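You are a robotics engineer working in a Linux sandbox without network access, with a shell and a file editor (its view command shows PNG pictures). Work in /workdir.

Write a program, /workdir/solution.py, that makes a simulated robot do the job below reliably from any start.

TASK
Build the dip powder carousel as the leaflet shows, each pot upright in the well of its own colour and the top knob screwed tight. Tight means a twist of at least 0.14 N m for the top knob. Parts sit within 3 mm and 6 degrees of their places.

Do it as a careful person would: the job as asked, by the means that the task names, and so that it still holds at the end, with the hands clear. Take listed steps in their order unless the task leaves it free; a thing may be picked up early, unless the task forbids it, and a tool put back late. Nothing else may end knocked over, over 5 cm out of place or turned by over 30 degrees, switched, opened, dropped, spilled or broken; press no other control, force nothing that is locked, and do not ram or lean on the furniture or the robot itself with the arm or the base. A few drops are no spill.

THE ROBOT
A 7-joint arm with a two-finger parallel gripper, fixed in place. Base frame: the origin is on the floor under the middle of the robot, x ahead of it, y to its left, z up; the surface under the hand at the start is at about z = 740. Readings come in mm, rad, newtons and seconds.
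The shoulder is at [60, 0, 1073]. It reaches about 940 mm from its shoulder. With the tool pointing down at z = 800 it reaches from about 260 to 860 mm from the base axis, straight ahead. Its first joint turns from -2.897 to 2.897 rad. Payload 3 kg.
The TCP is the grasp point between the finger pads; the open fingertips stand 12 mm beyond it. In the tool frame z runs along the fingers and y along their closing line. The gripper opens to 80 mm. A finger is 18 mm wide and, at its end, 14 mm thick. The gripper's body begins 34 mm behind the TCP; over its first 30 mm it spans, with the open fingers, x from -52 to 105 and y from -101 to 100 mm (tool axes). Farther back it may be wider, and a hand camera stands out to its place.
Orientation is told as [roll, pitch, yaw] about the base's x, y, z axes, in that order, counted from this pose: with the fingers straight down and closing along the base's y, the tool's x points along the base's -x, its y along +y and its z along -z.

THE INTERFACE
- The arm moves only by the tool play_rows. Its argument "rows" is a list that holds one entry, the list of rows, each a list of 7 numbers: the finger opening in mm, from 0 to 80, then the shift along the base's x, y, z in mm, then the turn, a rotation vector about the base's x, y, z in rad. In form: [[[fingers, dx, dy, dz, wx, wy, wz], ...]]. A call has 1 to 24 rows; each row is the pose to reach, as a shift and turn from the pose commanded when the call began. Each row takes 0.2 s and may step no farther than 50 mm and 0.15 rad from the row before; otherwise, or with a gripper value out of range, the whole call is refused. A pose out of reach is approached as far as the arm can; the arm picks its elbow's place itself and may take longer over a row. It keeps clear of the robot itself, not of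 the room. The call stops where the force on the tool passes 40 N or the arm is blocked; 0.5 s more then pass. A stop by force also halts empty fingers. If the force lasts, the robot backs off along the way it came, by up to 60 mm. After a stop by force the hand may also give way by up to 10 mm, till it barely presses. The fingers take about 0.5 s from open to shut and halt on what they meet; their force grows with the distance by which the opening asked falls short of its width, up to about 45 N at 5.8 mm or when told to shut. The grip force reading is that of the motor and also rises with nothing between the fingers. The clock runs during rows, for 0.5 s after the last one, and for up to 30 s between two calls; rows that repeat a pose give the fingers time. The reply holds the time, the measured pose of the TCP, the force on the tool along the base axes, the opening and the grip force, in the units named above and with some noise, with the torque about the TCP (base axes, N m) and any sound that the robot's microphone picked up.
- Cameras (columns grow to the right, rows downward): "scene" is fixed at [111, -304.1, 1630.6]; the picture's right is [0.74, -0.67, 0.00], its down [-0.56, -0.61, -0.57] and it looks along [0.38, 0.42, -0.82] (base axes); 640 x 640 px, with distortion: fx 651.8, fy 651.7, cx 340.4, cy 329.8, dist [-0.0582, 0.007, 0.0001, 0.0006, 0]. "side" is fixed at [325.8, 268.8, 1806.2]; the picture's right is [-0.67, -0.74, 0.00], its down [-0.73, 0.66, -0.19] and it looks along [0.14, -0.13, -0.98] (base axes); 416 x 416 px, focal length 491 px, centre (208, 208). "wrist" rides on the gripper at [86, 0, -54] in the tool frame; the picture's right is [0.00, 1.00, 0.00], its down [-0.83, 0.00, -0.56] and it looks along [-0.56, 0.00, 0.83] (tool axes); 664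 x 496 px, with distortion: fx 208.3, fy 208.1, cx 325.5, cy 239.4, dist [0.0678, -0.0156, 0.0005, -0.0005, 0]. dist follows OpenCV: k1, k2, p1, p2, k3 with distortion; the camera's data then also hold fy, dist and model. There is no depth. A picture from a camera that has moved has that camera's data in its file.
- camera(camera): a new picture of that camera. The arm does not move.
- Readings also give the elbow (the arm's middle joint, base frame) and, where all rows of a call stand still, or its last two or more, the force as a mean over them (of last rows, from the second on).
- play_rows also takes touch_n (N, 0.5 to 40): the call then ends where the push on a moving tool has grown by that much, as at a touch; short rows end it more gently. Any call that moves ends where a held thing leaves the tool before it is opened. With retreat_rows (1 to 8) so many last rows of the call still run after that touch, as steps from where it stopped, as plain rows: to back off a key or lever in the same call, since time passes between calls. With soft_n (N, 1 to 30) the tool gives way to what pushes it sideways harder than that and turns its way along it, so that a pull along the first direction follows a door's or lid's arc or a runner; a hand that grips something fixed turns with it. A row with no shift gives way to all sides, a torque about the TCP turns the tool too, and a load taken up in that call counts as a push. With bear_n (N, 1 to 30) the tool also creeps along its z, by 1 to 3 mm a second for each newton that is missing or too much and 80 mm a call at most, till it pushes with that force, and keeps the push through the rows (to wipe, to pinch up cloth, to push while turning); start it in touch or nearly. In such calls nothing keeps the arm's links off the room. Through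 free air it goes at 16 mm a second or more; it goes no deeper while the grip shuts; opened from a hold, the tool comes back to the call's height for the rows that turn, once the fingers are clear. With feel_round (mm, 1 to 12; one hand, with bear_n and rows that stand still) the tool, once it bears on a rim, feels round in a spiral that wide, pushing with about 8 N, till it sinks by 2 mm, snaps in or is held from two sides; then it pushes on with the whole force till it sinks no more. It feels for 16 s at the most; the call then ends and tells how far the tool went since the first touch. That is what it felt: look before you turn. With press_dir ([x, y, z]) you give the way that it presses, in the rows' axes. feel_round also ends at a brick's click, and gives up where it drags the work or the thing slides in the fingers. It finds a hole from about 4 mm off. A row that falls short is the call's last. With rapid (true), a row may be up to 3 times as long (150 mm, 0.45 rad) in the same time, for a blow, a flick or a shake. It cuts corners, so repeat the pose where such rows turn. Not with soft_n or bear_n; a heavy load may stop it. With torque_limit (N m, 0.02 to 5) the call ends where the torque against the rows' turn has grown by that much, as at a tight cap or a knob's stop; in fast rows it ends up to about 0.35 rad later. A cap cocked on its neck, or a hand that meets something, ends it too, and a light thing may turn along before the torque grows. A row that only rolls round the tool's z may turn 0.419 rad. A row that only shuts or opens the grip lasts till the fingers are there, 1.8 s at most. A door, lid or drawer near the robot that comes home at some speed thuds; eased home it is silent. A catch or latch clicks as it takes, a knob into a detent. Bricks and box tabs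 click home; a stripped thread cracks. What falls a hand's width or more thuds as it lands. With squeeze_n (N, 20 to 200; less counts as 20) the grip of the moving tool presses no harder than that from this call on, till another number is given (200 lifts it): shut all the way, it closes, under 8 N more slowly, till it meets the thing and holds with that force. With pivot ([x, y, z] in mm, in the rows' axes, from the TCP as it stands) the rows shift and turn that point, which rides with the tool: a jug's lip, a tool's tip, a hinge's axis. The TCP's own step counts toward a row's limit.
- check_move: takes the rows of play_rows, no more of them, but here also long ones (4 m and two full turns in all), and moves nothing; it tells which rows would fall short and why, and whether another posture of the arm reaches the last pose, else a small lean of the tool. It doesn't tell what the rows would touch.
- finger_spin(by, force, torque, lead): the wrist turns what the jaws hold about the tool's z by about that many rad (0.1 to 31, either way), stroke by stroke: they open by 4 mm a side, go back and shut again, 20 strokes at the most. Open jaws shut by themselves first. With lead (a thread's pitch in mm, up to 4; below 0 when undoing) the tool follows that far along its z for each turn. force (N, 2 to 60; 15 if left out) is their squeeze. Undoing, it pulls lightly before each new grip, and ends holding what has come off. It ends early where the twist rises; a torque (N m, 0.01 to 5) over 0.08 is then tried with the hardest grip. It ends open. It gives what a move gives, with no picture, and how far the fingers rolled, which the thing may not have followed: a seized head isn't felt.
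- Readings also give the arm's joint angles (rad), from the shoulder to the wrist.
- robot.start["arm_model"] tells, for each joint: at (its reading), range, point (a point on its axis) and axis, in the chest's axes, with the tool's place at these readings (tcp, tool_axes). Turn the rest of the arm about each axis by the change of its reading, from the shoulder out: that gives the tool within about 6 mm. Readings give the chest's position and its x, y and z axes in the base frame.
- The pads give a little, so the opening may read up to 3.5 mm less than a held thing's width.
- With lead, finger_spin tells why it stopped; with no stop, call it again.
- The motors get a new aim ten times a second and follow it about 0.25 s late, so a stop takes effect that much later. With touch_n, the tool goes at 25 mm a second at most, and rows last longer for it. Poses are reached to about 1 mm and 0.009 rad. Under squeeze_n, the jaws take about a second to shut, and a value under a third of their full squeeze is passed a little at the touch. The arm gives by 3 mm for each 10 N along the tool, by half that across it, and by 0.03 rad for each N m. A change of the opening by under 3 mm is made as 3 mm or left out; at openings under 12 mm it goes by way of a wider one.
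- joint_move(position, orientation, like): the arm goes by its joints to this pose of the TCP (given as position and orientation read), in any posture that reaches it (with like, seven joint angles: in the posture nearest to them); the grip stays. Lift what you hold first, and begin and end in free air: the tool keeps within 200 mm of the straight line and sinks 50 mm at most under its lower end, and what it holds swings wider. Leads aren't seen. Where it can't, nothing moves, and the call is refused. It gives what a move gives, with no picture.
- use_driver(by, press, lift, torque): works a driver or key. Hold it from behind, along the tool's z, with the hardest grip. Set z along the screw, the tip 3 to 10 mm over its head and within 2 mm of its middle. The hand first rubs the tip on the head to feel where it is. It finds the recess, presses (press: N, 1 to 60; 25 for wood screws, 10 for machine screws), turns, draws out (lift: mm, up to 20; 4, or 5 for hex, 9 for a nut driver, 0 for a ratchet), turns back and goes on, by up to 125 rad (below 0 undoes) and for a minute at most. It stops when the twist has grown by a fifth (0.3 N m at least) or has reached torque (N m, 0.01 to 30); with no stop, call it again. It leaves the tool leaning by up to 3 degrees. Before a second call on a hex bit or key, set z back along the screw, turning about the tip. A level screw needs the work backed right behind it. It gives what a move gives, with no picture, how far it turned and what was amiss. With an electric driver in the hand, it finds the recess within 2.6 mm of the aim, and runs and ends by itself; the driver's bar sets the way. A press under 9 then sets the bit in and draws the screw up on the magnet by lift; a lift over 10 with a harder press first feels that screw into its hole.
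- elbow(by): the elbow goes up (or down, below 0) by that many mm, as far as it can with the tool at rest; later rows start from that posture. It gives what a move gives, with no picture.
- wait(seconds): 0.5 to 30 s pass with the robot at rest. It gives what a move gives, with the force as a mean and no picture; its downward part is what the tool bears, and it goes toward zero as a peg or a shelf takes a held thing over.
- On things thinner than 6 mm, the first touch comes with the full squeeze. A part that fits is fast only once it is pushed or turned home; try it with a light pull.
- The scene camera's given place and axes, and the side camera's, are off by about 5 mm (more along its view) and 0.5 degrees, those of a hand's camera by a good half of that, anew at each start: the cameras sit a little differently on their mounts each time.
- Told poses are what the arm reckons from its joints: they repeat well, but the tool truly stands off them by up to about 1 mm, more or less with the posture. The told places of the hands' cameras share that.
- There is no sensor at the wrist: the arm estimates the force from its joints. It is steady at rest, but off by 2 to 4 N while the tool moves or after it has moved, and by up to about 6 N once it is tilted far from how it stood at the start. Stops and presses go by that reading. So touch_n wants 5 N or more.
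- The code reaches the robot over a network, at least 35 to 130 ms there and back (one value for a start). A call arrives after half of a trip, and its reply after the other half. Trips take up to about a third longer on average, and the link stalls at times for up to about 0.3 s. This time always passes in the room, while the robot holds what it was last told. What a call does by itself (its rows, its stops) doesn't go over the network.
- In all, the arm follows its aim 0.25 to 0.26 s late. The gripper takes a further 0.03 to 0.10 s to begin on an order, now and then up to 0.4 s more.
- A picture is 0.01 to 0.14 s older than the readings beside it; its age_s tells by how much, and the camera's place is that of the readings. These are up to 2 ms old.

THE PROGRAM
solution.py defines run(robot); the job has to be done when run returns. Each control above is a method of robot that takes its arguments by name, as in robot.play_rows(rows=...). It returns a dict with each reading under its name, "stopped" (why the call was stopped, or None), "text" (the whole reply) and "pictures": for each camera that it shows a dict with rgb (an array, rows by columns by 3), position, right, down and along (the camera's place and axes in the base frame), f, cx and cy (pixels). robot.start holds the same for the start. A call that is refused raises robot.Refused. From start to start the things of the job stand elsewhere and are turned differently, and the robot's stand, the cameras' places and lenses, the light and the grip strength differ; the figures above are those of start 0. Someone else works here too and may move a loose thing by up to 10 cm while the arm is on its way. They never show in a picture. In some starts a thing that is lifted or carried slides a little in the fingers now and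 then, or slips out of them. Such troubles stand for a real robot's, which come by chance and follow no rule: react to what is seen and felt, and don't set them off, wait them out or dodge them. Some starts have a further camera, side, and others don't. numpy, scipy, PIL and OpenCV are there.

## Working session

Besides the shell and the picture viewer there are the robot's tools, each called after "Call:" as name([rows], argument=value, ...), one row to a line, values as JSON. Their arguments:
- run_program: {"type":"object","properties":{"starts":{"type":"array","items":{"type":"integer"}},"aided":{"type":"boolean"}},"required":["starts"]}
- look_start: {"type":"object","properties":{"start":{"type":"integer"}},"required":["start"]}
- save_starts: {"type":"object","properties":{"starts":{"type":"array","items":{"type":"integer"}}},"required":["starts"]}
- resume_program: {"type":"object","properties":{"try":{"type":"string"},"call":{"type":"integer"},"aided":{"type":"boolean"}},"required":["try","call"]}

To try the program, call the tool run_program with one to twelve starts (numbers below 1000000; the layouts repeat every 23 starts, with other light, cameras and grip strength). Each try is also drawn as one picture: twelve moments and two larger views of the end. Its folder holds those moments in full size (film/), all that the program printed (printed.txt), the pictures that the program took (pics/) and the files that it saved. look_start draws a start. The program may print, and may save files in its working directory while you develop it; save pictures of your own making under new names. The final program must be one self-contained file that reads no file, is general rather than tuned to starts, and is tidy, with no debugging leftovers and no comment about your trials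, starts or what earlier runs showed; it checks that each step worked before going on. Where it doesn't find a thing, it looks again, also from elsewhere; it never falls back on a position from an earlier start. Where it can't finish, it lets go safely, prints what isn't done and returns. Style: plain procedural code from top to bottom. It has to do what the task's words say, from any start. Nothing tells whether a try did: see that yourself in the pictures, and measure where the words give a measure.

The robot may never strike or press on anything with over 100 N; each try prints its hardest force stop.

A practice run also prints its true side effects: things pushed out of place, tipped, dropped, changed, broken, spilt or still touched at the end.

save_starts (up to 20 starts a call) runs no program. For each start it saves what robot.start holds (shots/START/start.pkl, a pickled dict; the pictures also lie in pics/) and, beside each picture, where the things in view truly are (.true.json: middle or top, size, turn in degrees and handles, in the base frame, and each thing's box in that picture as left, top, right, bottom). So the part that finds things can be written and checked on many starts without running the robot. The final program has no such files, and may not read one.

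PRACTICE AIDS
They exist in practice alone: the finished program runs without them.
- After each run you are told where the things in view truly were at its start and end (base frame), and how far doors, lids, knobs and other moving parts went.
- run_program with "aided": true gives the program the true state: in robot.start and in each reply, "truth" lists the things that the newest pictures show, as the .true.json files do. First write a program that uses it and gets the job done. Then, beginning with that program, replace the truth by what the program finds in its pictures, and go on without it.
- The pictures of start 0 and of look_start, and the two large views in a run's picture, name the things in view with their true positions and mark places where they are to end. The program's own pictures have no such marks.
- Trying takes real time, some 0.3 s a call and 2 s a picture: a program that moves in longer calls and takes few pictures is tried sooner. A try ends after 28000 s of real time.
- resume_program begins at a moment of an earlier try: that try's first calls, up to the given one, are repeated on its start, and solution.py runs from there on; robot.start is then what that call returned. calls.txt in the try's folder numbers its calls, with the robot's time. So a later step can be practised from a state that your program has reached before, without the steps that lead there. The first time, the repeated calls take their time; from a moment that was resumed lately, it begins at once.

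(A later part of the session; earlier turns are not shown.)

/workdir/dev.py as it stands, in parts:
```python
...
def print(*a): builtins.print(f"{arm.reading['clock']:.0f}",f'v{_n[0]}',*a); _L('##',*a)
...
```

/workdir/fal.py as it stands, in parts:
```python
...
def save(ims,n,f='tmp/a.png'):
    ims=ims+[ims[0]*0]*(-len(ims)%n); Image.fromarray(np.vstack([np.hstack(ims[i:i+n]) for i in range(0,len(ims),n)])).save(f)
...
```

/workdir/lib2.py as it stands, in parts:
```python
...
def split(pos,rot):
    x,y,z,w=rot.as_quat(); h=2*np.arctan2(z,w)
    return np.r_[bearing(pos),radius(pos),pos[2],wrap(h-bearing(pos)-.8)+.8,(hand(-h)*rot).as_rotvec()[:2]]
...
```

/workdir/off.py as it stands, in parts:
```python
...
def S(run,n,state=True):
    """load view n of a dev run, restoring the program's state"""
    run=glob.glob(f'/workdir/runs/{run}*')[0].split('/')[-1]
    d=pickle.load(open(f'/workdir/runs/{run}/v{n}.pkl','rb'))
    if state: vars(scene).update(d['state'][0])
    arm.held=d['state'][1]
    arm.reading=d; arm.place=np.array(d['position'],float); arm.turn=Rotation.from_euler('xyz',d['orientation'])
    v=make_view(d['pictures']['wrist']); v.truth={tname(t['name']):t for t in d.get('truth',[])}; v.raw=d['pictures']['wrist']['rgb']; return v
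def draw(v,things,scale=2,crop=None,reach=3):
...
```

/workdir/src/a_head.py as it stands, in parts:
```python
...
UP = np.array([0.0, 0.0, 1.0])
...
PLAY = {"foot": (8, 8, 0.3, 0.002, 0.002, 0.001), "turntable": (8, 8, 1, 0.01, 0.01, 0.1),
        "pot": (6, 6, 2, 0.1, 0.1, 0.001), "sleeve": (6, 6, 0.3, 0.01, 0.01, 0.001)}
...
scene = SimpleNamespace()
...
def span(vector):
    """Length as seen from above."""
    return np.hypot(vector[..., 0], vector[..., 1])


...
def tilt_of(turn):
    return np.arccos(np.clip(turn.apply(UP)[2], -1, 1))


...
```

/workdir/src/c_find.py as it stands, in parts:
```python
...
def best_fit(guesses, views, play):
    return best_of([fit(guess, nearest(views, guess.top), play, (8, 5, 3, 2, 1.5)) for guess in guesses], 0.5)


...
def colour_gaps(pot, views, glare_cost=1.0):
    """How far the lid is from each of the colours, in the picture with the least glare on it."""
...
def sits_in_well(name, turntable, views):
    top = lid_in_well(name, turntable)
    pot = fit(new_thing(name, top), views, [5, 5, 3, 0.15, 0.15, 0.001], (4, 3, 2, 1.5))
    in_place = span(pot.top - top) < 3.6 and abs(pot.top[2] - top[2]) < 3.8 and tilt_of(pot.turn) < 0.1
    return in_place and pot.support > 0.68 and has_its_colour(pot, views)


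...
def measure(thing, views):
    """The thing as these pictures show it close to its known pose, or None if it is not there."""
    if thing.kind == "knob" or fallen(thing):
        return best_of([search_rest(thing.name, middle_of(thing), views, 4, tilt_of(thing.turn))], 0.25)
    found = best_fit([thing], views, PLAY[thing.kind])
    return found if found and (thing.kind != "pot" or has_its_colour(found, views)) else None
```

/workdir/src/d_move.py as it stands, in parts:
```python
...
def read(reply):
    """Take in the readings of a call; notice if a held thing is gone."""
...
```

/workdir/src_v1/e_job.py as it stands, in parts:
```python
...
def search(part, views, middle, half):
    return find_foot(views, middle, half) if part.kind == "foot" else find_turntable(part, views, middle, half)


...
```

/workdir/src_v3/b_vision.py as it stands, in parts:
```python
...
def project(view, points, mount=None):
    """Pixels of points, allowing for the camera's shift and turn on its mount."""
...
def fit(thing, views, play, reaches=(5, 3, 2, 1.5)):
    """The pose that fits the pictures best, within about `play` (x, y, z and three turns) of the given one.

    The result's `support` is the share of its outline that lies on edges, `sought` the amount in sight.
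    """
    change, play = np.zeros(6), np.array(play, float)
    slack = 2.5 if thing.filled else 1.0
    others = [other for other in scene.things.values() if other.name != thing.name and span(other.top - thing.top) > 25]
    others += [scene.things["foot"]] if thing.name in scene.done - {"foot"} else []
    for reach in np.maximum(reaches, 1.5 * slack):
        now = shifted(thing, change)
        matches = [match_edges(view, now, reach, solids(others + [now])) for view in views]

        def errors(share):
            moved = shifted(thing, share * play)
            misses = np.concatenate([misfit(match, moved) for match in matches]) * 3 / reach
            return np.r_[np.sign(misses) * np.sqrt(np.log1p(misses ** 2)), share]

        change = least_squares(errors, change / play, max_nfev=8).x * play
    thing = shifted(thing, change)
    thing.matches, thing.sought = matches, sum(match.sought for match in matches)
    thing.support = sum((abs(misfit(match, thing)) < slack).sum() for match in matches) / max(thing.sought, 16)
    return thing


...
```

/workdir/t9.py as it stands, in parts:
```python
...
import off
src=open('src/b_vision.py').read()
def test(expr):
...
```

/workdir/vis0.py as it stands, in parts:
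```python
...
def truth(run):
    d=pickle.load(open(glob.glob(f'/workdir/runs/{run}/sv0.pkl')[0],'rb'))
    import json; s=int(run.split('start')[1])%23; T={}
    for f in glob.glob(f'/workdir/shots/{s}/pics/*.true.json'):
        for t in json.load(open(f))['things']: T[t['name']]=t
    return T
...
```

```bash
cd /workdir && cat src/e_job.py
```

```text
# ---------------------------------------------------------------- keeping track of the things

def top_part():
    """The part by which the carousel is seen from above."""
    return scene.things[next(name for name in ("teal turntable", "white turntable", "foot") if name in scene.done)]


def post_at(height):
    return at_height(scene.things["foot"].top, height)


def move_carousel(part):
    """Take over the place and the spin measured for the carousel's top part."""
    require(part, "the carousel is not to be seen")
    scene.things[part.name].turn = turned(heading_of(part.turn))
    for name in scene.done & set(SEATED):
        scene.things[name].top = at_height(part.top, SEATED[name])


def find_carousel(view):
    part = top_part()
    move_carousel(measure(part, [view]) or find_turntable(part, [view], part.top, 150))


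def look_around():
    """Pictures of the whole work area, from somewhat different places each time."""
    change = (0, 1, -1)[scene.surveys % 3]
    scene.surveys += 1
    inner, outer = max(scene.distance - 50 + 40 * change, 400), min(scene.distance + 160 + 40 * change, 730)
    stops = [(angle, inner, -0.2) for angle in (-0.65, -0.22, 0.22, 0.65)]
    stops += [(angle, outer, -0.05) for angle in (0.7, 0.42, 0.14, -0.14, -0.45)]
    views = []
    rise()
    arm.opening = 80
    for angle, distance, lean in stops:
        angle += scene.middle + 0.15 * change
        travel(at_height(SHOULDER + distance * unit(angle), HIGH_HEIGHT), turned(angle, lean))
        views.append(look())
    return views


def look_from_above(place):
    """A picture from above a place; if the hand has to go there, it looks from another side after each survey."""
    rise()
    if span(place - arm.place) > 10:
        travel(at_height(place, CLEAR_HEIGHT), turned(bearing(place) + 0.6 * (scene.surveys % 3 - 1)))
    return look()


def note(things):
    scene.things.update({thing.name: thing for thing in things if thing and thing.name not in scene.done})


def take_stock(views):
    """Find the carousel, the leaflet and every loose part in pictures of the whole area."""
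    area = views, SHOULDER + 550 * unit(scene.middle), 600
    scene.things = {name: thing for name, thing in scene.things.items() if name in scene.done}
    part = top_part()
    move_carousel(find_foot(*area) if part.kind == "foot" else find_turntable(part, *area))
    note([find_turntable(new_thing(name, (TABLE + 33) * UP), *area) for name in WELLS if name not in scene.done])
    loose = [f"{colour} pot" for colour in COLOURS if f"{colour} pot" not in scene.done]
    note(find_pots(views, loose))
    scene.leaflet = find_leaflet(views) or scene.leaflet
    require(scene.leaflet, "the leaflet is not to be seen")
    for name in loose:
        if name not in scene.things:
            due = name.split()[0] in WELLS.get(part.name, [])
            note([due and find_at_well(name, part, views) or find_fallen(name, *area)])
    for _ in COPPER:
        missing = [name for name in COPPER if name not in scene.things]
        note(find_copper(views, missing, copper_places(*area)) if missing else [])


def calibrate():
    """Look at a loose turntable from several sides to learn how the camera sits on the hand."""
    turntable = scene.things.get("white turntable")
    require(turntable, "the white turntable is not to be seen")
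    turntable = new_thing(turntable.name, at_height(turntable.top, TABLE + 32), heading_of(turntable.turn))
    matches = []
    for twist, height in ((-1.3, 960), (-0.4, 850), (0.5, CLEAR_HEIGHT), (1.4, 850), (2.3, 960)):
        place, turn = at_height(turntable.top, height), turned(bearing(turntable.top) + twist)
        if reachable(place, turn) and clearance(place + turn.apply(hand_points(80)), None) > 15:
            travel(at_height(place, max(height, CLEAR_HEIGHT)), turn)
            approach(place, turn)
            found = best_fit([turntable], [look()], [10, 10, 3, 0.01, 0.01, 0.1])
            require(found, "the white turntable is not where it was")
            matches += found.matches
    require(len(matches) > 2, "there is no room to look at the white turntable")
    mount, error = solve_mount(turntable, matches)
    require(error < 0.3, "the pictures of the white turntable do not agree")
    scene.mount = mount


def survey():
    """Find everything anew; the first time also calibrate, and note where there is table to put things on."""
    views = look_around()
    if scene.spots:
        take_stock(views)
        return
    balance(views)
    take_stock(views)
    calibrate()
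    take_stock(views)
    scene.spots = [thing.top for thing in scene.things.values() if thing.kind == "turntable"]
    scene.front = min(thing.top @ scene.leaflet.away for thing in scene.things.values())


# ---------------------------------------------------------------- taking and putting down

def levelled(thing):
    """The thing stood quite upright, unless it is tilted about as much as the mat's edge would tilt it."""
    if tilt_of(thing.turn) < 0.4 * (MAT - TABLE) / SIZE[thing.kind][0]:
        thing.turn = turned(heading_of(thing.turn))
    return thing


def upright_lean(turn):
    """The lean of the hand that stands a load upright which has this turn in it."""
    x, _, z = turn.apply(UP)
    return wrap(np.arctan2(x, z) + 0.3) - 0.3


def grip_pose(thing, heading, lean, cost=0.0):
    """The hand pose for a grip, tilted along with a thing that stands aslant, and the way to back off from it."""
    axis = thing.turn.apply(UP)
    if fallen(thing):
        place = middle_of(thing) + 4 * axis * FLAT + (3 - 7 * axis[2] + 3 * (thing.kind == "sleeve")) * UP
        turn, axis = turned(heading, lean), UP
    else:
        place = thing.top - GRIP[thing.kind].depth * axis
        turn = thing.turn * turned(heading - heading_of(thing.turn), lean)
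    return SimpleNamespace(place=place, turn=turn, back=axis, heading=heading, lean=lean, cost=cost)


def choose_grip(name, fits, present=None):
    """The best grip, or None. `fits(heading, lean)` tells whether a grip will do for setting the thing in."""
    thing = scene.things[name]
    axis, outward = thing.turn.apply(UP), bearing(thing.top)
    headings = outward + np.radians(np.arange(-100, 191, 10))
    if abs(axis[2]) < 0.5:
        headings = np.arctan2(axis[1], axis[0]) + np.array([0, np.pi])
    poses = []
    for heading in headings:
        for lean in LEANS:
            cost = abs(wrap(heading - outward))
            if fallen(thing):
                wanted = upright_lean(turned(heading, lean).inv() * thing.turn)
                cost += 20 * abs(wanted - np.clip(wanted, *LEAN_RANGE))
            else:
                cost += 8 * abs(lean) + 30 * (not fits(heading, lean))
            if present:
                cost += 5 * (abs(wrap(heading - present.heading)) + abs(lean - present.lean))
            poses.append(grip_pose(thing, heading, lean, cost))
            poses[-1].cost += strain(poses[-1].place, poses[-1].turn)
    return roomiest(poses, GRIP[thing.kind].open + 4 * fallen(thing), name)


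def close_on(name, pose):
    """Go down to a grip, shut the fingers and lift the thing off."""
    thing = scene.things[name]
    grip = GRIP[thing.kind]
    approach(pose.place, pose.turn)
    set_fingers(grip.shut, squeeze_n=grip.force)
    if not grips(thing.kind):
        set_fingers(grip.shut)
    require(grips(thing.kind), "the fingers did not get hold of it")
    hold(scene.things.pop(name))
    arm.origin = middle_of(thing)
    require(glide(arm.place + 12 * pose.back, arm.turn, 4), "it does not come off")


def take(name, fits):
    """Measure a loose thing from above and from close by, and pick it up. Tells whether the grip fits."""
    pose, views = None, []
    for stage in range(3):
        thing = levelled(scene.things[name])
        pose = choose_grip(name, fits, pose)
        require(pose, "there is no room to grip it")
        if stage == 0 or (pose.turn * arm.turn.inv()).magnitude() > 0.4:
            rise()
            arm.opening = GRIP[thing.kind].open + 4 * fallen(thing)
            travel(at_height(pose.place, CLEAR_HEIGHT), pose.turn)
        if stage > 0:
            approach(pose.place + 30 * pose.back, pose.turn)
        if stage < 2:
            views.append(look())
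            found = measure(thing, views[-1:]) and measure(thing, views)
            require(found, "it is not where it was")
            scene.things[name] = found
    fitting = not fallen(thing) and fits(pose.heading, pose.lean)
    close_on(name, pose)
    return fitting


def any_grip(heading, lean):
    return True


def is_slight(heading, lean):
    """Whether a grip leans little enough for work on the carousel."""
    return abs(lean) < 0.38


def fetch(name, fits=any_grip):
    """Take a part in a grip that fits. What is in the way, fallen or gripped otherwise is to be set aside first."""
    require(name in scene.things, "it is not to be seen")
    if choose_grip(name, fits) is None:
        others = [other for other in scene.things.values() if other.name not in {name, *scene.done, *WELLS}]
        for other in sorted(others, key=lambda other: span(other.top - scene.things[name].top))[:3]:
            if span(other.top - scene.things[name].top) < 130 and choose_grip(other.name, any_grip):
                take(other.name, any_grip)
                raise RuntimeError(f"the {other.name} has to make room")
    require(take(name, fits), "it has to be stood up and gripped anew")


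def put_pose(top, heading, load, cost=0.0):
    """The hand pose that holds the load upright with its top at a place."""
    turn = turned(heading, upright_lean(load.turn))
    return SimpleNamespace(place=top - turn.apply(load.top), turn=turn, cost=cost)


def nominal_load(kind, lean):
    turn = turned(0, lean).inv()
    return SimpleNamespace(top=turn.apply(GRIP[kind].depth * UP), turn=turn)


def release(opening=None):
    thing, arm.held = held_thing(), None
    scene.things[thing.name] = thing
    set_fingers(opening or GRIP[thing.kind].open)
    return thing


def set_aside():
    """Put the load down, as upright as the hand can turn it, where a turntable lay at first or where it came from."""
    load = arm.held
    radius = SIZE[load.kind][0]
    wanted = upright_lean(load.turn)
    spots = [(spot + offset, 0) for spot in scene.spots for offset in [0 * UP, *(45 * circle(8) if radius < 40 else [])]]
    poses = []
    for spot, cost in spots + [(arm.origin, 15)]:
        room = free_radius(spot) - radius
        cost += span(spot - SHOULDER) / 100 - min(room, 80) / 10
        for lean in {np.clip(wanted, *np.multiply(LEAN_RANGE, share)) for share in (1, 0.92, 0.85, 0.78)} if room > 0 else []:
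            for twist in np.arange(-1.5, 3.2, 0.4):
                turn = turned(bearing(spot) + twist, lean)
                x, y, top, _, height = solids([in_hand(load, 0 * UP, turn)])[0]
                place = at_height(spot, TABLE) - [x, y, top - height]
                effort = abs(twist + 0.3) + strain(place, turn) + 20 * abs(lean - wanted)
                poses.append(SimpleNamespace(place=place, turn=turn, cost=cost + effort))
    pose = roomiest(poses, GRIP[load.kind].open, None)
    require(pose, "there is no room to put it down")
    carry(pose.place + 25 * UP, pose.turn)
    require(not creep(pose.place - 9 * UP, pose.turn, 2), "the table is not to be felt")
    require(arm.place[2] < pose.place[2] + 18, "the spot to put it down is taken")
    release(GRIP[load.kind].open + 6)


def free_hand():
    """Put down what the hand holds and get it clear of everything."""
    if arm.held:
        straighten()
        set_aside()
    if arm.opening < arm.reading["gripper_width"] - 1:
        set_fingers(min(arm.reading["gripper_width"] + 8, 80))
    rise()


def hover(goal, gap):
    """Bring the load `gap` above the pose that `goal()` gives, once the carousel has been seen to be there."""
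    for _ in range(4):
        pose = goal()
        require(pose, "there is no room to set it in")
        carry(pose.place + gap * UP, pose.turn)
        find_carousel(look())
        pose = goal()
        if pose and span(pose.place - arm.place) < 5:
            approach(pose.place + gap * UP, pose.turn)
            return pose
    raise RuntimeError("the carousel does not stay put")


def feel_for_hole(reach):
    play([(arm.place, arm.turn)] * 2, bear_n=6, feel_round=reach, press_dir=[0, 0, -1])


# ---------------------------------------------------------------- the steps of the leaflet

def gap_over_post(name):
    """How far above its seat a part has to be to clear the post's tip."""
    return SEATED["foot"] + 15 + SIZE[name.split()[-1]][1] - SEATED[name]


def slide_onto_post(pose):
    """Lower a turntable or the sleeve over the post till it is about seated or the palm is just over the post's tip."""
    stop = max(pose.place[2] + 1, SEATED["foot"] + 3 - PALM)
    for attempt in range(6):
        if attempt % 3 == 2:
            feel_for_hole(5)
        elif creep(at_height(arm.place, stop + 8), pose.turn, 3):
            creep(at_height(arm.place, stop), pose.turn, 1.5)
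        if arm.place[2] < stop + 9:
            return
    raise RuntimeError("it does not go over the post")


def add_to_carousel(name, yaw=0.0):
    scene.things[name] = new_thing(name, post_at(SEATED[name]), yaw)
    scene.done.add(name)


def loading_yaw(index):
    """The turntable's yaw that brings the well with this index to the front, on the side of the pots."""
    return bearing(scene.things["foot"].top) + np.radians(150 + 60 * index)


def measure_load():
    """See how the held turntable sits in the fingers, in which it may have slid."""
    load = held_thing()
    guesses = [shifted(load, np.r_[-drop * UP, yaw * UP]) for drop in (0, 7) for yaw in (0, -0.1, 0.1)]
    found = best_fit(guesses, [look()], [4, 4, 6, 0.1, 0.1, 0.08])
    require(found, "it has shifted in the fingers")
    if np.linalg.norm(found.top - load.top) > 2.5 or (found.turn * load.turn.inv()).magnitude() > 0.04:
        hold(found)


def fit_turntable(name):
    """Set a turntable on the post with its first well to the front."""
    def goal(load):
        heading = loading_yaw(0) - heading_of(turned(0, upright_lean(load.turn)) * load.turn)
        return put_pose(post_at(SEATED[name]), heading, load)

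    def fits(heading, lean):
        heading += loading_yaw(0) - heading_of(scene.things[name].turn)
        return is_slight(heading, lean) and abs(wrap(heading - bearing(post_at(0)) - 0.6)) < 2.2

    fetch(name, fits)
    pose = goal(arm.held)
    carry(pose.place + gap_over_post(name) * UP, pose.turn)
    measure_load()
    pose = goal(arm.held)
    approach(pose.place + gap_over_post(name) * UP, pose.turn)
    slide_onto_post(pose)
    measure_load()
    require(tilt_of(held_thing().turn) < 0.1, "it hangs askew")
    release()


def check_turntable(name):
    view = look_from_above(post_at(0))
    found = find_turntable(new_thing(name, post_at(SEATED[name])), [view], post_at(0), 150)
    require(found and abs(found.top[2] - SEATED[name]) < 3 and tilt_of(found.turn) < 0.07, "it is not on its seat")
    add_to_carousel(name)
    move_carousel(found)


def spin_turntable(turntable, angle):
    """Turn the turntable by the pot that is still held in its well, and end with that pot in the well's middle."""
    slack = np.sign(angle) * 2.2 / WELL_CIRCLE
    eased = (1 - np.cos(np.linspace(0, np.pi, int(16 * abs(angle)) + 4))) / 2
    axis, place, turn = turntable.top * FLAT, arm.place + UP, arm.turn
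    angles = np.r_[eased * (angle + slack), angle + slack, angle, angle]
    poses = [(axis + turned(part).apply(place - axis), turned(part) * turn) for part in angles]
    turntable.turn = turned(angle) * turntable.turn
    require(play(poses, touch_n=12), "the turntable does not turn")


def fit_pot(name):
    """Set a pot in its well, and by it turn the next well to the front."""
    colour, turntable = name.split()[0], top_part()

    def goal(load, least):
        top = lid_in_well(name, turntable)
        poses = [put_pose(top, bearing(turntable.top, top) + aside, load, 10 * abs(aside)) for aside in (0, -0.15, 0.15)]
        return roomiest(poses, RELEASE_OPENING, name, least)

    usable = [lean for lean in LEANS if is_slight(0, lean) and goal(nominal_load("pot", lean), 1)]
    require(usable, "its well cannot be reached")
    fetch(name, lambda heading, lean: lean in usable)
    pose = hover(lambda: goal(arm.held, -1), 42)
    approach(pose.place + 20 * UP, pose.turn)
    require(not creep(pose.place - 11 * UP, pose.turn, 2), "the well's floor is not to be felt")
    if arm.place[2] > pose.place[2] + 4:
        feel_for_hole(4)
    require(arm.place[2] < pose.place[2] + 4, "it does not go down into its well")
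    angle = wrap(loading_yaw(min(WELLS[turntable.name].index(colour) + 1, 5)) - heading_of(turntable.turn))
    if abs(angle) > 0.025:
        spin_turntable(turntable, angle)
    release(RELEASE_OPENING)
    require(glide(arm.place + 30 * UP, arm.turn, 10), "the hand is caught")


def check_pot(name):
    colour, turntable = name.split()[0], top_part()
    view = look_from_above(well(turntable, colour))
    find_carousel(view)
    require(sits_in_well(name, turntable, [view]), "it does not sit in its well")
    scene.things.pop(name, None)
    turntable.filled = turntable.filled + [colour]
    scene.done.add(name)


def fit_sleeve(name):
    fetch(name, is_slight)
    slide_onto_post(hover(lambda: put_pose(post_at(SEATED[name]), bearing(post_at(0)), arm.held), gap_over_post(name)))
    release()


def check_sleeve(name):
    view = look_from_above(post_at(0))
    find_carousel(view)
    rim = post_at(SEATED[name]) + 8.3 * circle(24)
    rim = rim[in_sight(view, rim, solids([scene.things["foot"]]))]
    require(len(rim) and is_copper(*hues_at(view, rim)).mean() > 0.4, "it is not on the post")
    add_to_carousel(name)


def set_knob_on_post(name):
    """The knob may lean on the mat's edge, so it is stood on the bare table and centred by a second grip across the first."""
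    fetch(name)
    set_aside()
    knob = scene.things[name] = new_thing(name, at_height(scene.things[name].top, TABLE + SIZE["knob"][1]))
    across = [grip_pose(knob, heading_of(arm.turn) + side * np.pi / 2, 0) for side in (1, -1)]
    pose = roomiest(across, arm.opening, name)
    require(pose, "there is no room to grip it")
    approach(arm.place + 35 * UP, arm.turn)
    require(glide(pose.place + 35 * UP, pose.turn), "something is in the way")
    settle(pose.place + 35 * UP, pose.turn)
    found = measure(knob, [look()])
    require(found, "it is not where it was")
    if fallen(found):
        scene.things[name] = found
        fetch(name)
    else:
        close_on(name, pose)
    pose = hover(lambda: put_pose(post_at(SEATED["foot"] + SIZE["knob"][1]), bearing(post_at(0)), arm.held), 15)
    require(not creep(pose.place - 9 * UP, pose.turn, 1.2), "the post is not to be felt")
    if arm.place[2] > pose.place[2] - 1.5:
        feel_for_hole(4)
    require(arm.place[2] < pose.place[2] - 1, "it does not go onto the thread")
    arm.held = None


def fit_knob(name):
    """Screw the knob down till it is tight; one that went tight too high up is first undone."""
    if scene.post_top < SEATED["foot"] + 6:
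        set_knob_on_post(name)
    else:
        find_carousel(look_from_above(post_at(0)))
        arm.opening = GRIP["knob"].open
        approach(post_at(max(scene.post_top - 6, SEATED[name])), arm.turn)
    if scene.tight:
        scene.tight = False
        read(arm.robot.finger_spin(by=-12.6, force=30, lead=-THREAD_PITCH))
    turn = turned(bearing(post_at(0)))
    arm.opening = 44
    for _ in range(8):
        read(arm.robot.finger_spin(by=12.6, force=15, torque=KNOB_TORQUE, lead=THREAD_PITCH))
        scene.tight = "torque" in (arm.reading["stopped"] or "")
        if scene.tight:
            return
        require(glide(at_height(arm.place, SEATED[name] - 1), turn), "the hand is caught")
    raise RuntimeError("it does not get tight")


def check_knob(name):
    """Feel with the shut fingers how high the knob stands."""
    find_carousel(look_from_above(post_at(0)))
    set_fingers(0)
    approach(post_at(SEATED[name] + 16 + FINGERTIP), arm.turn)
    touched = not creep(post_at(SEATED["foot"] - 4 + FINGERTIP), arm.turn, 1.5)
    scene.post_top = arm.place[2] - FINGERTIP
    rise()
    require(touched and scene.tight and abs(scene.post_top - SEATED[name]) < 3, "it is not tight on its seat")
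    add_to_carousel(name)


def steps():
    """The leaflet's steps, each as the part's name, the way to fit it and the way to check it."""
    order = []
    for turntable, closing in zip(WELLS, (("sleeve", fit_sleeve, check_sleeve), ("knob", fit_knob, check_knob))):
        order.append((turntable, fit_turntable, check_turntable))
        order += [(f"{colour} pot", fit_pot, check_pot) for colour in WELLS[turntable]]
        order.append(closing)
    return order


def works(name, action):
    """Whether an action goes through; if not, the trouble is printed."""
    try:
        action()
        return True
    except (RuntimeError, arm.robot.Refused) as trouble:
        print(f"{name}: {trouble}")
        return False


def begin(robot):
    arm.robot, arm.held, arm.opening = robot, None, 80
    read(robot.start)
    camera = robot.start["pictures"]["scene"]
    aim = camera["position"] + np.array(camera["along"]) * (TABLE - camera["position"][2]) / camera["along"][2]
    scene.middle, scene.distance = bearing(aim), span(aim - SHOULDER)
    scene.white, scene.mount = np.ones(3, np.float32), np.zeros(6)
    scene.things, scene.done = {"foot": new_thing("foot", SEATED["foot"] * UP)}, {"foot"}
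    scene.leaflet, scene.spots, scene.surveys = None, [], 0
    scene.post_top, scene.tight = SEATED["foot"], False


def let_go():
    """Open the fingers at the first touch straight below, when no proper place can be had."""
    if arm.held:
        creep(at_height(arm.place, TABLE + 15), arm.turn, 3)
        release()
    rise()


def run(robot):
    begin(robot)
    known = False
    for name, fit_part, check_part in steps():
        for _ in range(10):
            known = (known or works(name, survey)) and works(name, partial(fit_part, name))
            if not any(works(name, action) for action in (free_hand, free_hand, free_hand, let_go)):
                break
            if scene.spots and works(name, partial(check_part, name)):
                break
            known = False
        if name not in scene.done:
            print("Not done:", ", ".join(name for name, *_ in steps() if name not in scene.done))
            return
    works("hand", partial(rise, HIGH_HEIGHT))
    print("The carousel is built.")
```

```bash
cd /workdir && cat dev.py inj.py exp_lay.py exp_drop.py; cat off.py fal.py; ls runs | tail -50
```

```text
import pickle, sys, builtins
_n=[0]; _T={}; _log=open('log.txt','w')
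def _tn(n): return n.replace(' powder','').replace('carousel ','').replace('spacer ','').replace('top ','')
def _L(*a): builtins.print(f"{arm.reading['clock']:.0f}",*a,file=_log,flush=True)
def print(*a): builtins.print(f"{arm.reading['clock']:.0f}",f'v{_n[0]}',*a); _L('##',*a)
np.set_printoptions(precision=1,suppress=True,linewidth=200)
def look():
    r=arm.robot.camera(camera="wrist"); _n[0]+=1
    pickle.dump({**arm.reading,**r,'state':(dict(vars(scene),things={k:_strip(t) for k,t in scene.things.items()}),arm.held and _strip(arm.held))},open(f'v{_n[0]}.pkl','wb'))
    _T.clear(); _T.update({_tn(t['name']):t for t in r.get('truth',[])})
    s=''
    if arm.held and arm.held.name in _T:
        t=_T[arm.held.name]; h=held_thing(); c=h.top-h.turn.apply(UP)*SIZE[h.kind][1]/2
        s=f"held err {turned(-heading_of(arm.turn)).apply(t['centre']-c)} tilt {t['tilt']}"
    _L('look',_n[0],arm.place,s)
    return make_view(r["pictures"]["wrist"])
def _strip(t):
    t=copy(t); t.matches=None; return t
_read=read
def read(r):
    if r.get('stopped') or 'sound' in r['text'] or 'thud' in r['text']:
        arm.reading=r; _L('stop',r['position'],r['contact_force'],r['gripper_width'],r['grip_force'],str(r['stopped'])[:60],[l for l in r['text'].split('\n') if 'sound' in l or 'went' in l or 'thud' in l])
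    q=np.array(r['joint angles'])
    if abs(q[0])>2.6 or abs(q[4])>1.2 or q[5]<-0.1 or q[6]>1.95 or q[6]<-3.5: _L('JOINTS',r['position'],q.round(2).tolist())
    h=arm.held
    try: _read(r)
    finally:
        T={_tn(t['name']):t for t in r.get('truth',[])}
        if h and h.name in T:
            t=T[h.name]; c=arm.place+arm.turn.apply(h.top)-(arm.turn*h.turn).apply(UP)*SIZE[h.kind][1]/2
            e=np.r_[turned(-heading_of(arm.turn)).apply(t['centre']-c),t['tilt']/2]
            if _E[0]!=h.name or np.abs(e-_E[1]).max()>2: _L('HELD',h.name,arm.place,'err',e[:3],'tilt',t['tilt'],'w',r['gripper_width']); _E[:]=h.name,e
_E=[None,0]
_st=straighten
def straighten():
    q=arm.reading['joint angles']; _st()
    if abs(q[2])>1.1: _L('STRAIGHT',q,arm.reading['joint angles'],arm.place)
def _wrap(f,after=None):
    def g(*a,**k):
        _L('>',f.__name__,*[x for x in a if isinstance(x,(str,float,int))]); o=f(*a,**k)
        if after: after(o,*a)
        return o
    return g
def _cmp(th):
    t=_T.get(th.name)
    if t: _L('  ',th.name,'err',th.top-th.turn.apply(UP)*SIZE[th.kind][1]/2-t['centre'],'tilt',round(np.degrees(tilt_of(th.turn))),t['tilt'],'yaw',round(np.degrees(wrap(heading_of(th.turn)-np.radians(t['yaw']+180))),1) if th.kind=='turntable' else '','sup',round(getattr(th,'support',0),2))
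_co=close_on
def close_on(name,pose):
    _cmp(scene.things[name]); _L('   grip twist',round(np.degrees(wrap(pose.heading-bearing(arm.place)))),'lean',pose.lean); _co(name,pose); _L('   width',arm.reading['gripper_width'],arm.reading['grip_force'])
move_carousel=(lambda f:lambda p:(p and _cmp(p),f(p))[1])(move_carousel)
for _f in 'survey calibrate fit_turntable fit_pot fit_sleeve fit_knob set_aside feel_for_hole spin_turntable release carry let_go'.split(): globals()[_f]=_wrap(globals()[_f])
check_knob=(lambda f:lambda n:(f(n),_L('post_top',scene.post_top)))(check_knob)

# ---- injected drops: a quick way to the sleeve or the knob, which is then toppled on purpose
def _topple(name,lean):
    take(name,any_grip)
    spot=scene.spots[0]+30*unit(scene.surveys*2.)
    carry(at_height(spot,834),turned(bearing(spot)+_rng.uniform(-1,1)))
    w=GRIP[arm.held.kind].width+6; arm.held=None; u=unit(_rng.uniform(-1,1)+bearing(spot))
    read(arm.robot.play_rows(rows=[np.array([[0,*(u*15),0,0,0],[w,*(u*30),0,0,0]]+[[w,*(u*45),0,0,0]]*5).tolist()])); arm.opening=60
    rise(); look()
def run(robot):
    global _rng
    begin(robot); survey(); _rng=np.random.default_rng(int(abs(scene.things['foot'].top[0]*10)))
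    works('t',partial(fit_turntable,'white turntable')); check_turntable('white turntable')
    for name in ('sleeve','knob','knob','sleeve','knob','knob'):
        if name not in scene.things: continue
        if not works(name,partial(_topple,name,0)): works(name,free_hand)
        for k in range(5):
            works(name,survey)
            t=scene.things.get(name); print('seen',name,t and (t.top,round(tilt_of(t.turn),2),round(t.support,2)),_T.get(name,{}).get('tilt'))
            if not t: continue
            ok=works(name,partial(fetch,name))
            works(name,free_hand)
            if ok: print('UPRIGHT',name); look(); break

# ---- data: topple pots on purpose over free table, then take survey and close pictures
def run(robot):
    begin(robot); survey()
    rng=np.random.default_rng(int(abs(scene.things['foot'].top[0]*1000)))
    works('t',partial(fit_turntable,'white turntable')); check_turntable('white turntable')
    names=[f'{c} pot' for c in rng.permutation(['black','grey','white','beige','brown','pink',*rng.choice(list(COLOURS)[:6],2,replace=False)])]
    for name in names:
        try:
            take(name,any_grip); home=arm.place.copy(); H=rng.uniform(850,900)
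            glide(at_height(home,H),arm.turn,20)
            cand=[home+rng.normal(size=3)*80*FLAT for _ in range(100)]
            b=max((c for c in cand if span(c-home)>40 and 380<span(c-SHOULDER)<720 and off_leaflet(c)>130 and c@scene.leaflet.away>scene.front+50),key=lambda c:min(free_radius(c),45))
            u=(b-home); L=span(u); u/=L; n=int(L/40)+1; arm.held=None
            rows=[[35.5,*(u*L*k/n),0,0,0] for k in range(1,n+1)]; rows[-1][0]=55
            rows+=[[55,*(u*(L+35)),0,0,0]]*6
            read(robot.play_rows(rows=[np.array(rows).tolist()])); arm.opening=60
            rise(960); look()
            for k,x in _T.items():
                if 'pot' in k and k not in scene.done: scene.things[k]=new_thing(k,np.array(x['centre'])+17*UP)
        except Exception as e:
            _L('EXC',name,repr(e))
            try: free_hand()
            except Exception: arm.held=None
    T={}
    for v in range(2):
        _L('SURVEY',_n[0]+1); look_around()
    for i in range(_n[0]-17,_n[0]+1):
        T.update({_tn(t['name']):t for t in pickle.load(open(f'v{i}.pkl','rb')).get('truth',[])})
    for k,x in T.items():
        if 'pot' in k and x['centre'][2]>700: scene.things[k]=new_thing(k,np.array(x['centre'])+17*UP)
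    for k,x in T.items():
        if 'pot' in k and x['tilt']>60 and x['centre'][2]>700:
            c=np.array(x['centre']); arm.opening=54
            poses=[SimpleNamespace(place=c+33*UP,turn=turned(bearing(c)+rng.uniform(-1.5,2),rng.choice([-0.8,-0.65,-0.5,0.4,0])),cost=rng.uniform(0,5)) for _ in range(30)]
            p=roomiest(poses,54,k,3)
            if not p: continue
            try:
                travel(at_height(p.place,915),p.turn); look(); approach(p.place,p.turn); look(); _L('CLOSE',k,_n[0]-1)
            except RuntimeError as e: _L('EXC',k,e)
    rise(1020)

def run(robot):
    begin(robot); survey()
    rng=np.random.default_rng(int(abs(scene.things['foot'].top[0]*10)))
    fit_turntable('white turntable')
    names=['sleeve','knob']+[f'{c} pot' for c in COLOURS]
    for i,name in enumerate(names+names[:2]):
        try:
            if name not in scene.things: continue
            take(name,(0,),lambda h,l:True)
            H=(915,822)[int(rng.random()<.5)]
            a=arm.place.copy(); b=at_height(scene.things['foot'].top+57*unit(front_angle()),H); a=at_height(a,H)
            L=span(b-a); u=(b-a)/L
            s=rng.uniform(50,max(60,L-(130 if H<900 else 0)))
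            if H<900 and L<190: H=a[2]=915
            glide(a,arm.turn,20)
            n=int(s/40)+1
            arm.held=None
            rows=[[35.5 if 'pot' in name else 0,*(u*s*k/n),0,0,0] for k in range(1,n+1)]+[[55,*(u*(s+40)),0,0,0]]+[[55,*(u*(s+45)),0,0,0]]*6
            rows[-8][0]=55
            read(robot.play_rows(rows=[np.array(rows).tolist()])); arm.opening=60
            spot=a+u*s; near=min((span(t.top-spot)-SIZE[t.kind][0],t.name) for t in scene.things.values())
            travel(at_height(spot-40*unit(bearing(spot)),1000),turned(bearing(spot))); look()
            t=_T.get(name)
            _L('DROP',name,'H',H,'near %.0f %s'%near,'->',t and (np.array(t['centre'])-spot*FLAT,t['tilt']),[(k,x['tilt']) for k,x in _T.items() if x['tilt']>25 and k!=name and k!='leaflet'])
            for k,x in _T.items():
                if 'pot' in k or k in('sleeve','knob'):
                    scene.things[k]=new_thing(k,np.array(x['centre'])+UP*(SIZE[k.split()[-1]][1]/2-(1 if k=='knob' else 0)))
        except Exception as e:
            _L('EXC',name,repr(e))
            try: free_hand()
            except Exception: arm.held=None
    for v in range(2): look_around()
import pickle,glob,json,os,time
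exec(''.join(open(f).read() for f in sorted(glob.glob('/workdir/src/[a-e]_*.py'))))
np.set_printoptions(precision=2,suppress=True,linewidth=220)
def reset():
    scene.white=np.ones(3,np.float32); scene.mount=np.zeros(6); scene.things={}; scene.done=set(); scene.leaflet=None; arm.held=None
def V(run,t):
    d=pickle.load(open(f'/workdir/runs/{run}/{t}.pkl','rb')); arm.reading=d; arm.place=np.array(d['position'],float); arm.turn=Rotation.from_euler('xyz',d['orientation'])
    v=make_view(d['pictures']['wrist']); v.truth={tname(t['name']):t for t in d['truth']}; return v
def tname(n): return n.replace(' powder','').replace('carousel ','').replace('spacer ','').replace('top ','')
def T2(t):
    n=tname(t['name']); top=np.array([*t['centre'][:2],t['centre'][2]+t['size'][2]/2])
    return new_thing(n,top,np.radians(t['yaw']+180))
def begin(run):
    reset(); vs=[V(run,f'sv{i}') for i in range(4)]; balance(vs); return vs
RUNS=[r.split('/')[-1] for r in sorted(glob.glob('/workdir/runs/006_*')+glob.glob('/workdir/runs/010_*'))]
def begin16(run):
    reset(); vs=[V(run,f'sv{i}') for i in range(14)]; balance(vs[:9])
    for v in vs[9:]: v.rgb/=scene.white
    scene.middle=(bearing(vs[1].tcp)+bearing(vs[2].tcp))/2
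    T={}
    for v in vs: T.update(v.truth)
    return vs[:9],vs[9:],T
R16=[r.split('/')[-1] for r in sorted(glob.glob('/workdir/runs/016_*'))]
def S(run,n,state=True):
    """load view n of a dev run, restoring the program's state"""
    run=glob.glob(f'/workdir/runs/{run}*')[0].split('/')[-1]
    d=pickle.load(open(f'/workdir/runs/{run}/v{n}.pkl','rb'))
    if state: vars(scene).update(d['state'][0])
    arm.held=d['state'][1]
    arm.reading=d; arm.place=np.array(d['position'],float); arm.turn=Rotation.from_euler('xyz',d['orientation'])
    v=make_view(d['pictures']['wrist']); v.truth={tname(t['name']):t for t in d.get('truth',[])}; v.raw=d['pictures']['wrist']['rgb']; return v
def draw(v,things,scale=2,crop=None,reach=3):
    from PIL import Image
    im=cv2.resize(np.ascontiguousarray(v.raw),None,fx=scale,fy=scale,interpolation=cv2.INTER_CUBIC)
    for th in things:
        m=outline(th); px=project(v,th.top+th.turn.apply(m[:,:3]))
        for p in px: cv2.circle(im,tuple(((p+.5)*scale-.5).round().astype(int)),1,(255,255,0),-1)
        mt=match_edges(v,th,reach,solids([th]))
        for p in mt.pixels: cv2.circle(im,tuple(((p+.5)*scale-.5).round().astype(int)),1,(255,0,0),-1)
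    im=Image.fromarray(im)
    return im.crop([c*scale for c in crop]) if crop else im
exec(open('off.py').read())
from PIL import Image
def surveys():
    for r in ('019_start1','019_start6','019_start7'):
        N=len(glob.glob(f'runs/{r}/v*.pkl'))
        for a in (N-17,N-8): yield r,a
    for a in (68,78,88): yield '027_start27',a
def load(r,a):
    S(r,30 if r.startswith('019') else a+9); vs=[S(r,i,False) for i in range(a,a+9)]; arm.held=None
    for v in vs: v.held=solids([])
    T={}
    for v in vs: T.update(v.truth)
    return vs,T
def with_truth(T,but):
    for n in [n for n in scene.things if 'pot' in n or n in COPPER]: del scene.things[n]
    for n,t in T.items():
        if n!=but and ('pot' in n or n in COPPER) and t['centre'][2]>700 and (t['centre'][2]<775):
            scene.things[n]=new_thing(n,np.array(t['centre'])+17*UP)
def crop(v,p,half=45,size=150,marks=()):
    px=project(v,p[None])[0]; s=208*half/np.linalg.norm(v.eye-p)*1.2
    im=Image.fromarray(v.raw).transform((size,size),Image.EXTENT,(px[0]-s+.5,px[1]-s+.5,px[0]+s+.5,px[1]+s+.5),Image.BICUBIC)
    im=np.array(im)
    for pts,col in marks:
        for q in (project(v,pts)-px+s)/(2*s)*size: cv2.circle(im,tuple(q.round().astype(int)),1,col,-1)
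    return im
def save(ims,n,f='tmp/a.png'):
    ims=ims+[ims[0]*0]*(-len(ims)%n); Image.fromarray(np.vstack([np.hstack(ims[i:i+n]) for i in range(0,len(ims),n)])).save(f)
_s0=surveys
def surveys():
    yield from _s0()
    for r in ('028_start27','028_start48','028_start120','028_start146'):
        for l in open(f'runs/{r}/log.txt'):
            if 'SURVEY' in l: yield r,int(l.split()[-1])
def load(r,a):
    S(r,30 if r.startswith('019') else a+8); vs=[S(r,i,False) for i in range(a,a+9)]; arm.held=None
    for v in vs: v.held=solids([])
    T={}
    for v in vs: T.update(v.truth)
    return vs,T
_load=load
def load(r,a):
    o=_load(r,a)
    if not hasattr(scene,'front') or r.startswith('019'): scene.front=min(t.top@scene.leaflet.away for t in scene.things.values())
    return o
013_start0
014_start0
015_start0
016_start46
016_start47
016_start50
016_start52
016_start54
016_start55
017_start0
018_start1
018_start2
018_start3
018_start4
018_start5
018_start6
019_start1
019_start6
019_start7
020_start2
020_start8
021_start10
021_start11
021_start3
021_start4
021_start5
021_start9
022_start0
022_start1
022_start10
022_start4
022_start6
022_start7
023_start0
023_start10
023_start7
023_start8
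024_start0
025_start8
026_start0
027_start23
027_start27
027_start33
027_start9
028_start120
028_start146
028_start27
028_start48
028_start74
028_start99
```

```bash
cd /workdir && cat t35.py; grep -n -B6 -A3 "not where" runs/028_start120/log.txt | head -60
```

```text
exec(open('fal.py').read())
v1=S('028_start74',26); v2=S('028_start74',27); th=scene.things['pink pot']
f=fit(th,[v2],PLAY["pot"],(8,5,3,2,1.5)); print(f.support,f.sought,f.top,th.top); draw(v2,[f],3,(230,160,430,330)).save("tmp/a.png")
import re
for r in sorted(glob.glob('runs/02[017]_*')):
    L=open(r+'/log.txt').read().split('\n'); name=None; rel=False; rows=[]; rows2=[]; k=0
    for l in L:
        m=re.search(r'> fit_(\w+) (.*)',l)
        if m: name=m.group(2) if m.group(1)=='pot' else None; rel=False; k=0
        if '> survey' in l: name=None
        if '> release 45' in l: rel=True
        if name and ' look ' in l:
            k+=1
            if not rel and k>2: continue
            v=S(r[5:],int(l.split()[2]))
            if rel:
                try: find_carousel(v)
                except RuntimeError: continue
                top=lid_in_well(name,top_part()); pot=fit(new_thing(name,top),[v],[5,5,3,.15,.15,.001],(4,3,2,1.5))
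                rows.append([-pot.support,span(pot.top-top),abs(pot.top[2]-top[2]),tilt_of(pot.turn),colour_gaps(pot,[v],.1)[name.split()[0]]]); name=None
            elif name in scene.things:
                f=best_fit([scene.things[name]],[v],PLAY['pot'])
                if f: rows2.append([-f.support,colour_gaps(f,[v],.1)[name.split()[0]]])
    print(r[5:],len(rows),np.max(rows,0),'take',np.max(rows2,0))
46-197 HELD black pot [100.7 644.7 779.3] err [ 0.7 -0.2 -1.3] tilt 0 w 38.4
47-197    width 38.4 16.8
48-201 stop [64.3, 714.1, 858.0] [-2.0, 2.4, -0.7] 54.4 0.0 None ['heard: thud']
49-203 look 25 [ 64.1 714.5 960. ] 
50-206 look 26 [248.2 565.9 915.4] 
51-215 look 27 [248.1 565.7 802.4] 
52:215 EXC pink pot RuntimeError('it is not where it was')
53-220 look 28 [117.2 435.2 915. ] 
54-228 look 29 [116.4 434.4 801.7] 
55-232    beige pot err [-0.8 -0.4 -0.2] tilt 0 0 yaw  sup 0.95
```

```bash
cd /workdir && cat > t36.py <<'E'
exec(open('fal.py').read())
v1=S('028_start120',26); v2=S('028_start120',27); th=scene.things['pink pot']
print(v2.truth['pink pot']['centre'], th.top)
f=fit(th,[v2],PLAY["pot"],(8,5,3,2,1.5)); print(f.support,f.sought,f.top,th.top, colour_gaps(f,[v2],.1)['pink']); draw(v2,[f],3,(230,160,430,330)).save("tmp/a.png")
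print(measure(th,[v2]) is not None, measure(th,[v1,v2]) is not None)
E
python t36.py
```

```text
[295.0, 596.0, 763.0] [247.88 566.47 779.14]
0.12903225806451613 62 [250.89 561.22 780.14] [247.88 566.47 779.14] 0.2943716709785531
False True
```

View /workdir/tmp/a.png

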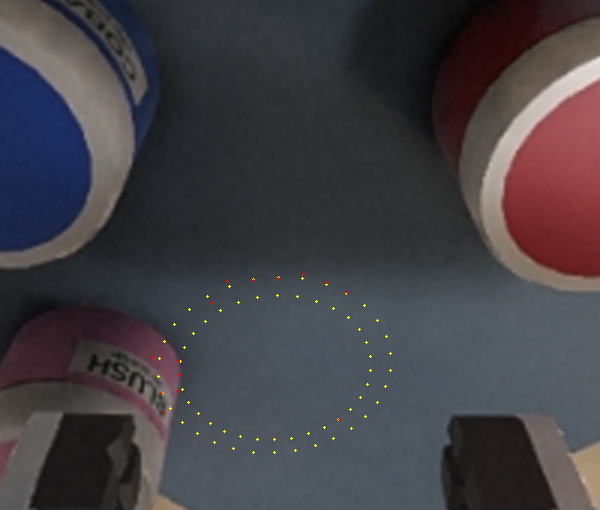

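```bash
cd /workdir && cp -r src src_v4 && python - <<'E'
import re
p='src/b_vision.py'; s=open(p).read()
s=s.replace("""    slack = 2.5 if thing.filled else 1.0
""","""    slack = 2.5 if thing.filled else max(1.0, 150 / np.linalg.norm(views[-1].eye - thing.top))
""")
open(p,'w').write(s)
p='src/c_find.py'; s=open(p).read()
s=s.replace("span(pot.top - top) < 3.6 and abs(pot.top[2] - top[2]) < 3.8 and tilt_of(pot.turn) < 0.1","span(pot.top - top) < 4.6 and abs(pot.top[2] - top[2]) < 4.8 and tilt_of(pot.turn) < 0.12")
open(p,'w').write(s)
E
sed -i '2,3d' t35.py && time python t35.py
```

```text
020_start2 12 [-0.89  2.14  1.59  0.04  0.26] take [-0.88  0.14]
020_start8 12 [-0.88  3.26  2.73  0.04  0.12] take [-0.7   0.13]
021_start10 12 [-0.83  2.83  2.59  0.03  0.11] take [-0.75  0.18]
021_start11 12 [-0.86  1.73  1.49  0.03  0.13] take [-0.88  0.13]
021_start3 12 [-0.89  1.97  1.82  0.03  0.13] take [-0.7   0.14]
021_start4 12 [-0.89  2.43  2.39  0.02  0.14] take [-0.56  0.1 ]
021_start5 12 [-0.81  2.65  2.3   0.04  0.15] take [-0.72  0.13]
021_start9 12 [-0.86  1.85  1.49  0.03  0.12] take [-0.81  0.15]
027_start23 12 [-0.89  3.06  2.54  0.03  0.13] take [-0.59  0.13]
027_start27 6 [-0.86  2.18  3.17  0.03  0.26] take [-0.81  0.19]
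027_start33 12 [-0.84  3.19  3.25  0.04  0.13] take [-0.67  0.18]
027_start9 4 [-0.98  1.56  1.59  0.02  0.04] take [-0.92  0.12]
real	0m22.131s
user	0m21.988s
sys	0m0.283s
```

```bash
cd /workdir && cat > t37.py <<'E'
exec(open('fal.py').read())
import re
ims=[]
for r in sorted(glob.glob('runs/02[017]_*')):
    L=open(r+'/log.txt').read().split('\n'); name=None; k=0
    for l in L:
        m=re.search(r'> fit_(\w+) (.*)',l)
        if m: name=m.group(2) if m.group(1)=='pot' else None; k=0
        if '> survey' in l: name=None
        if name and ' look ' in l:
            k+=1
            if k>2: continue
            v=S(r[5:],int(l.split()[2]))
            if name in scene.things:
                f=best_fit([scene.things[name]],[v],PLAY['pot'])
                if f and f.support<0.73:
                    print(r[5:],l.split()[2],name,k,round(f.support,2),f.sought,round(np.linalg.norm(v.eye-f.top)), f.top-17*UP-v.truth[name]['centre'])
                    c=project(v,f.top[None])[0]; ims.append(np.array(draw(v,[f],2,[int(x) for x in (c[0]-70,c[1]-70,c[0]+70,c[1]+70)])))
save(ims,4)
E
python t37.py
```

```text
020_start8 70 pink pot 2 0.7 64 115 [-0.29  0.77  0.57]
021_start3 33 yellow pot 2 0.72 64 112 [1.59 0.24 0.94]
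021_start3 54 black pot 2 0.7 64 116 [1.34 1.44 0.01]
021_start4 86 white pot 2 0.56 32 118 [ 0.04  0.51 -0.97]
021_start5 66 black pot 2 0.72 64 115 [-1.6   1.59 -0.51]
021_start5 70 grey pot 2 0.72 64 115 [-1.    1.22  0.14]
027_start23 86 white pot 2 0.59 32 115 [ 1.97  1.14 -1.58]
027_start23 98 white pot 2 0.69 32 117 [ 1.93  2.48 -2.37]
027_start33 53 green pot 2 0.7 64 112 [ 1.82  0.85 -0.24]
027_start33 57 yellow pot 2 0.7 64 112 [0.44 0.93 1.2 ]
027_start33 100 black pot 2 0.67 64 116 [ 1.76  1.79 -0.94]
```

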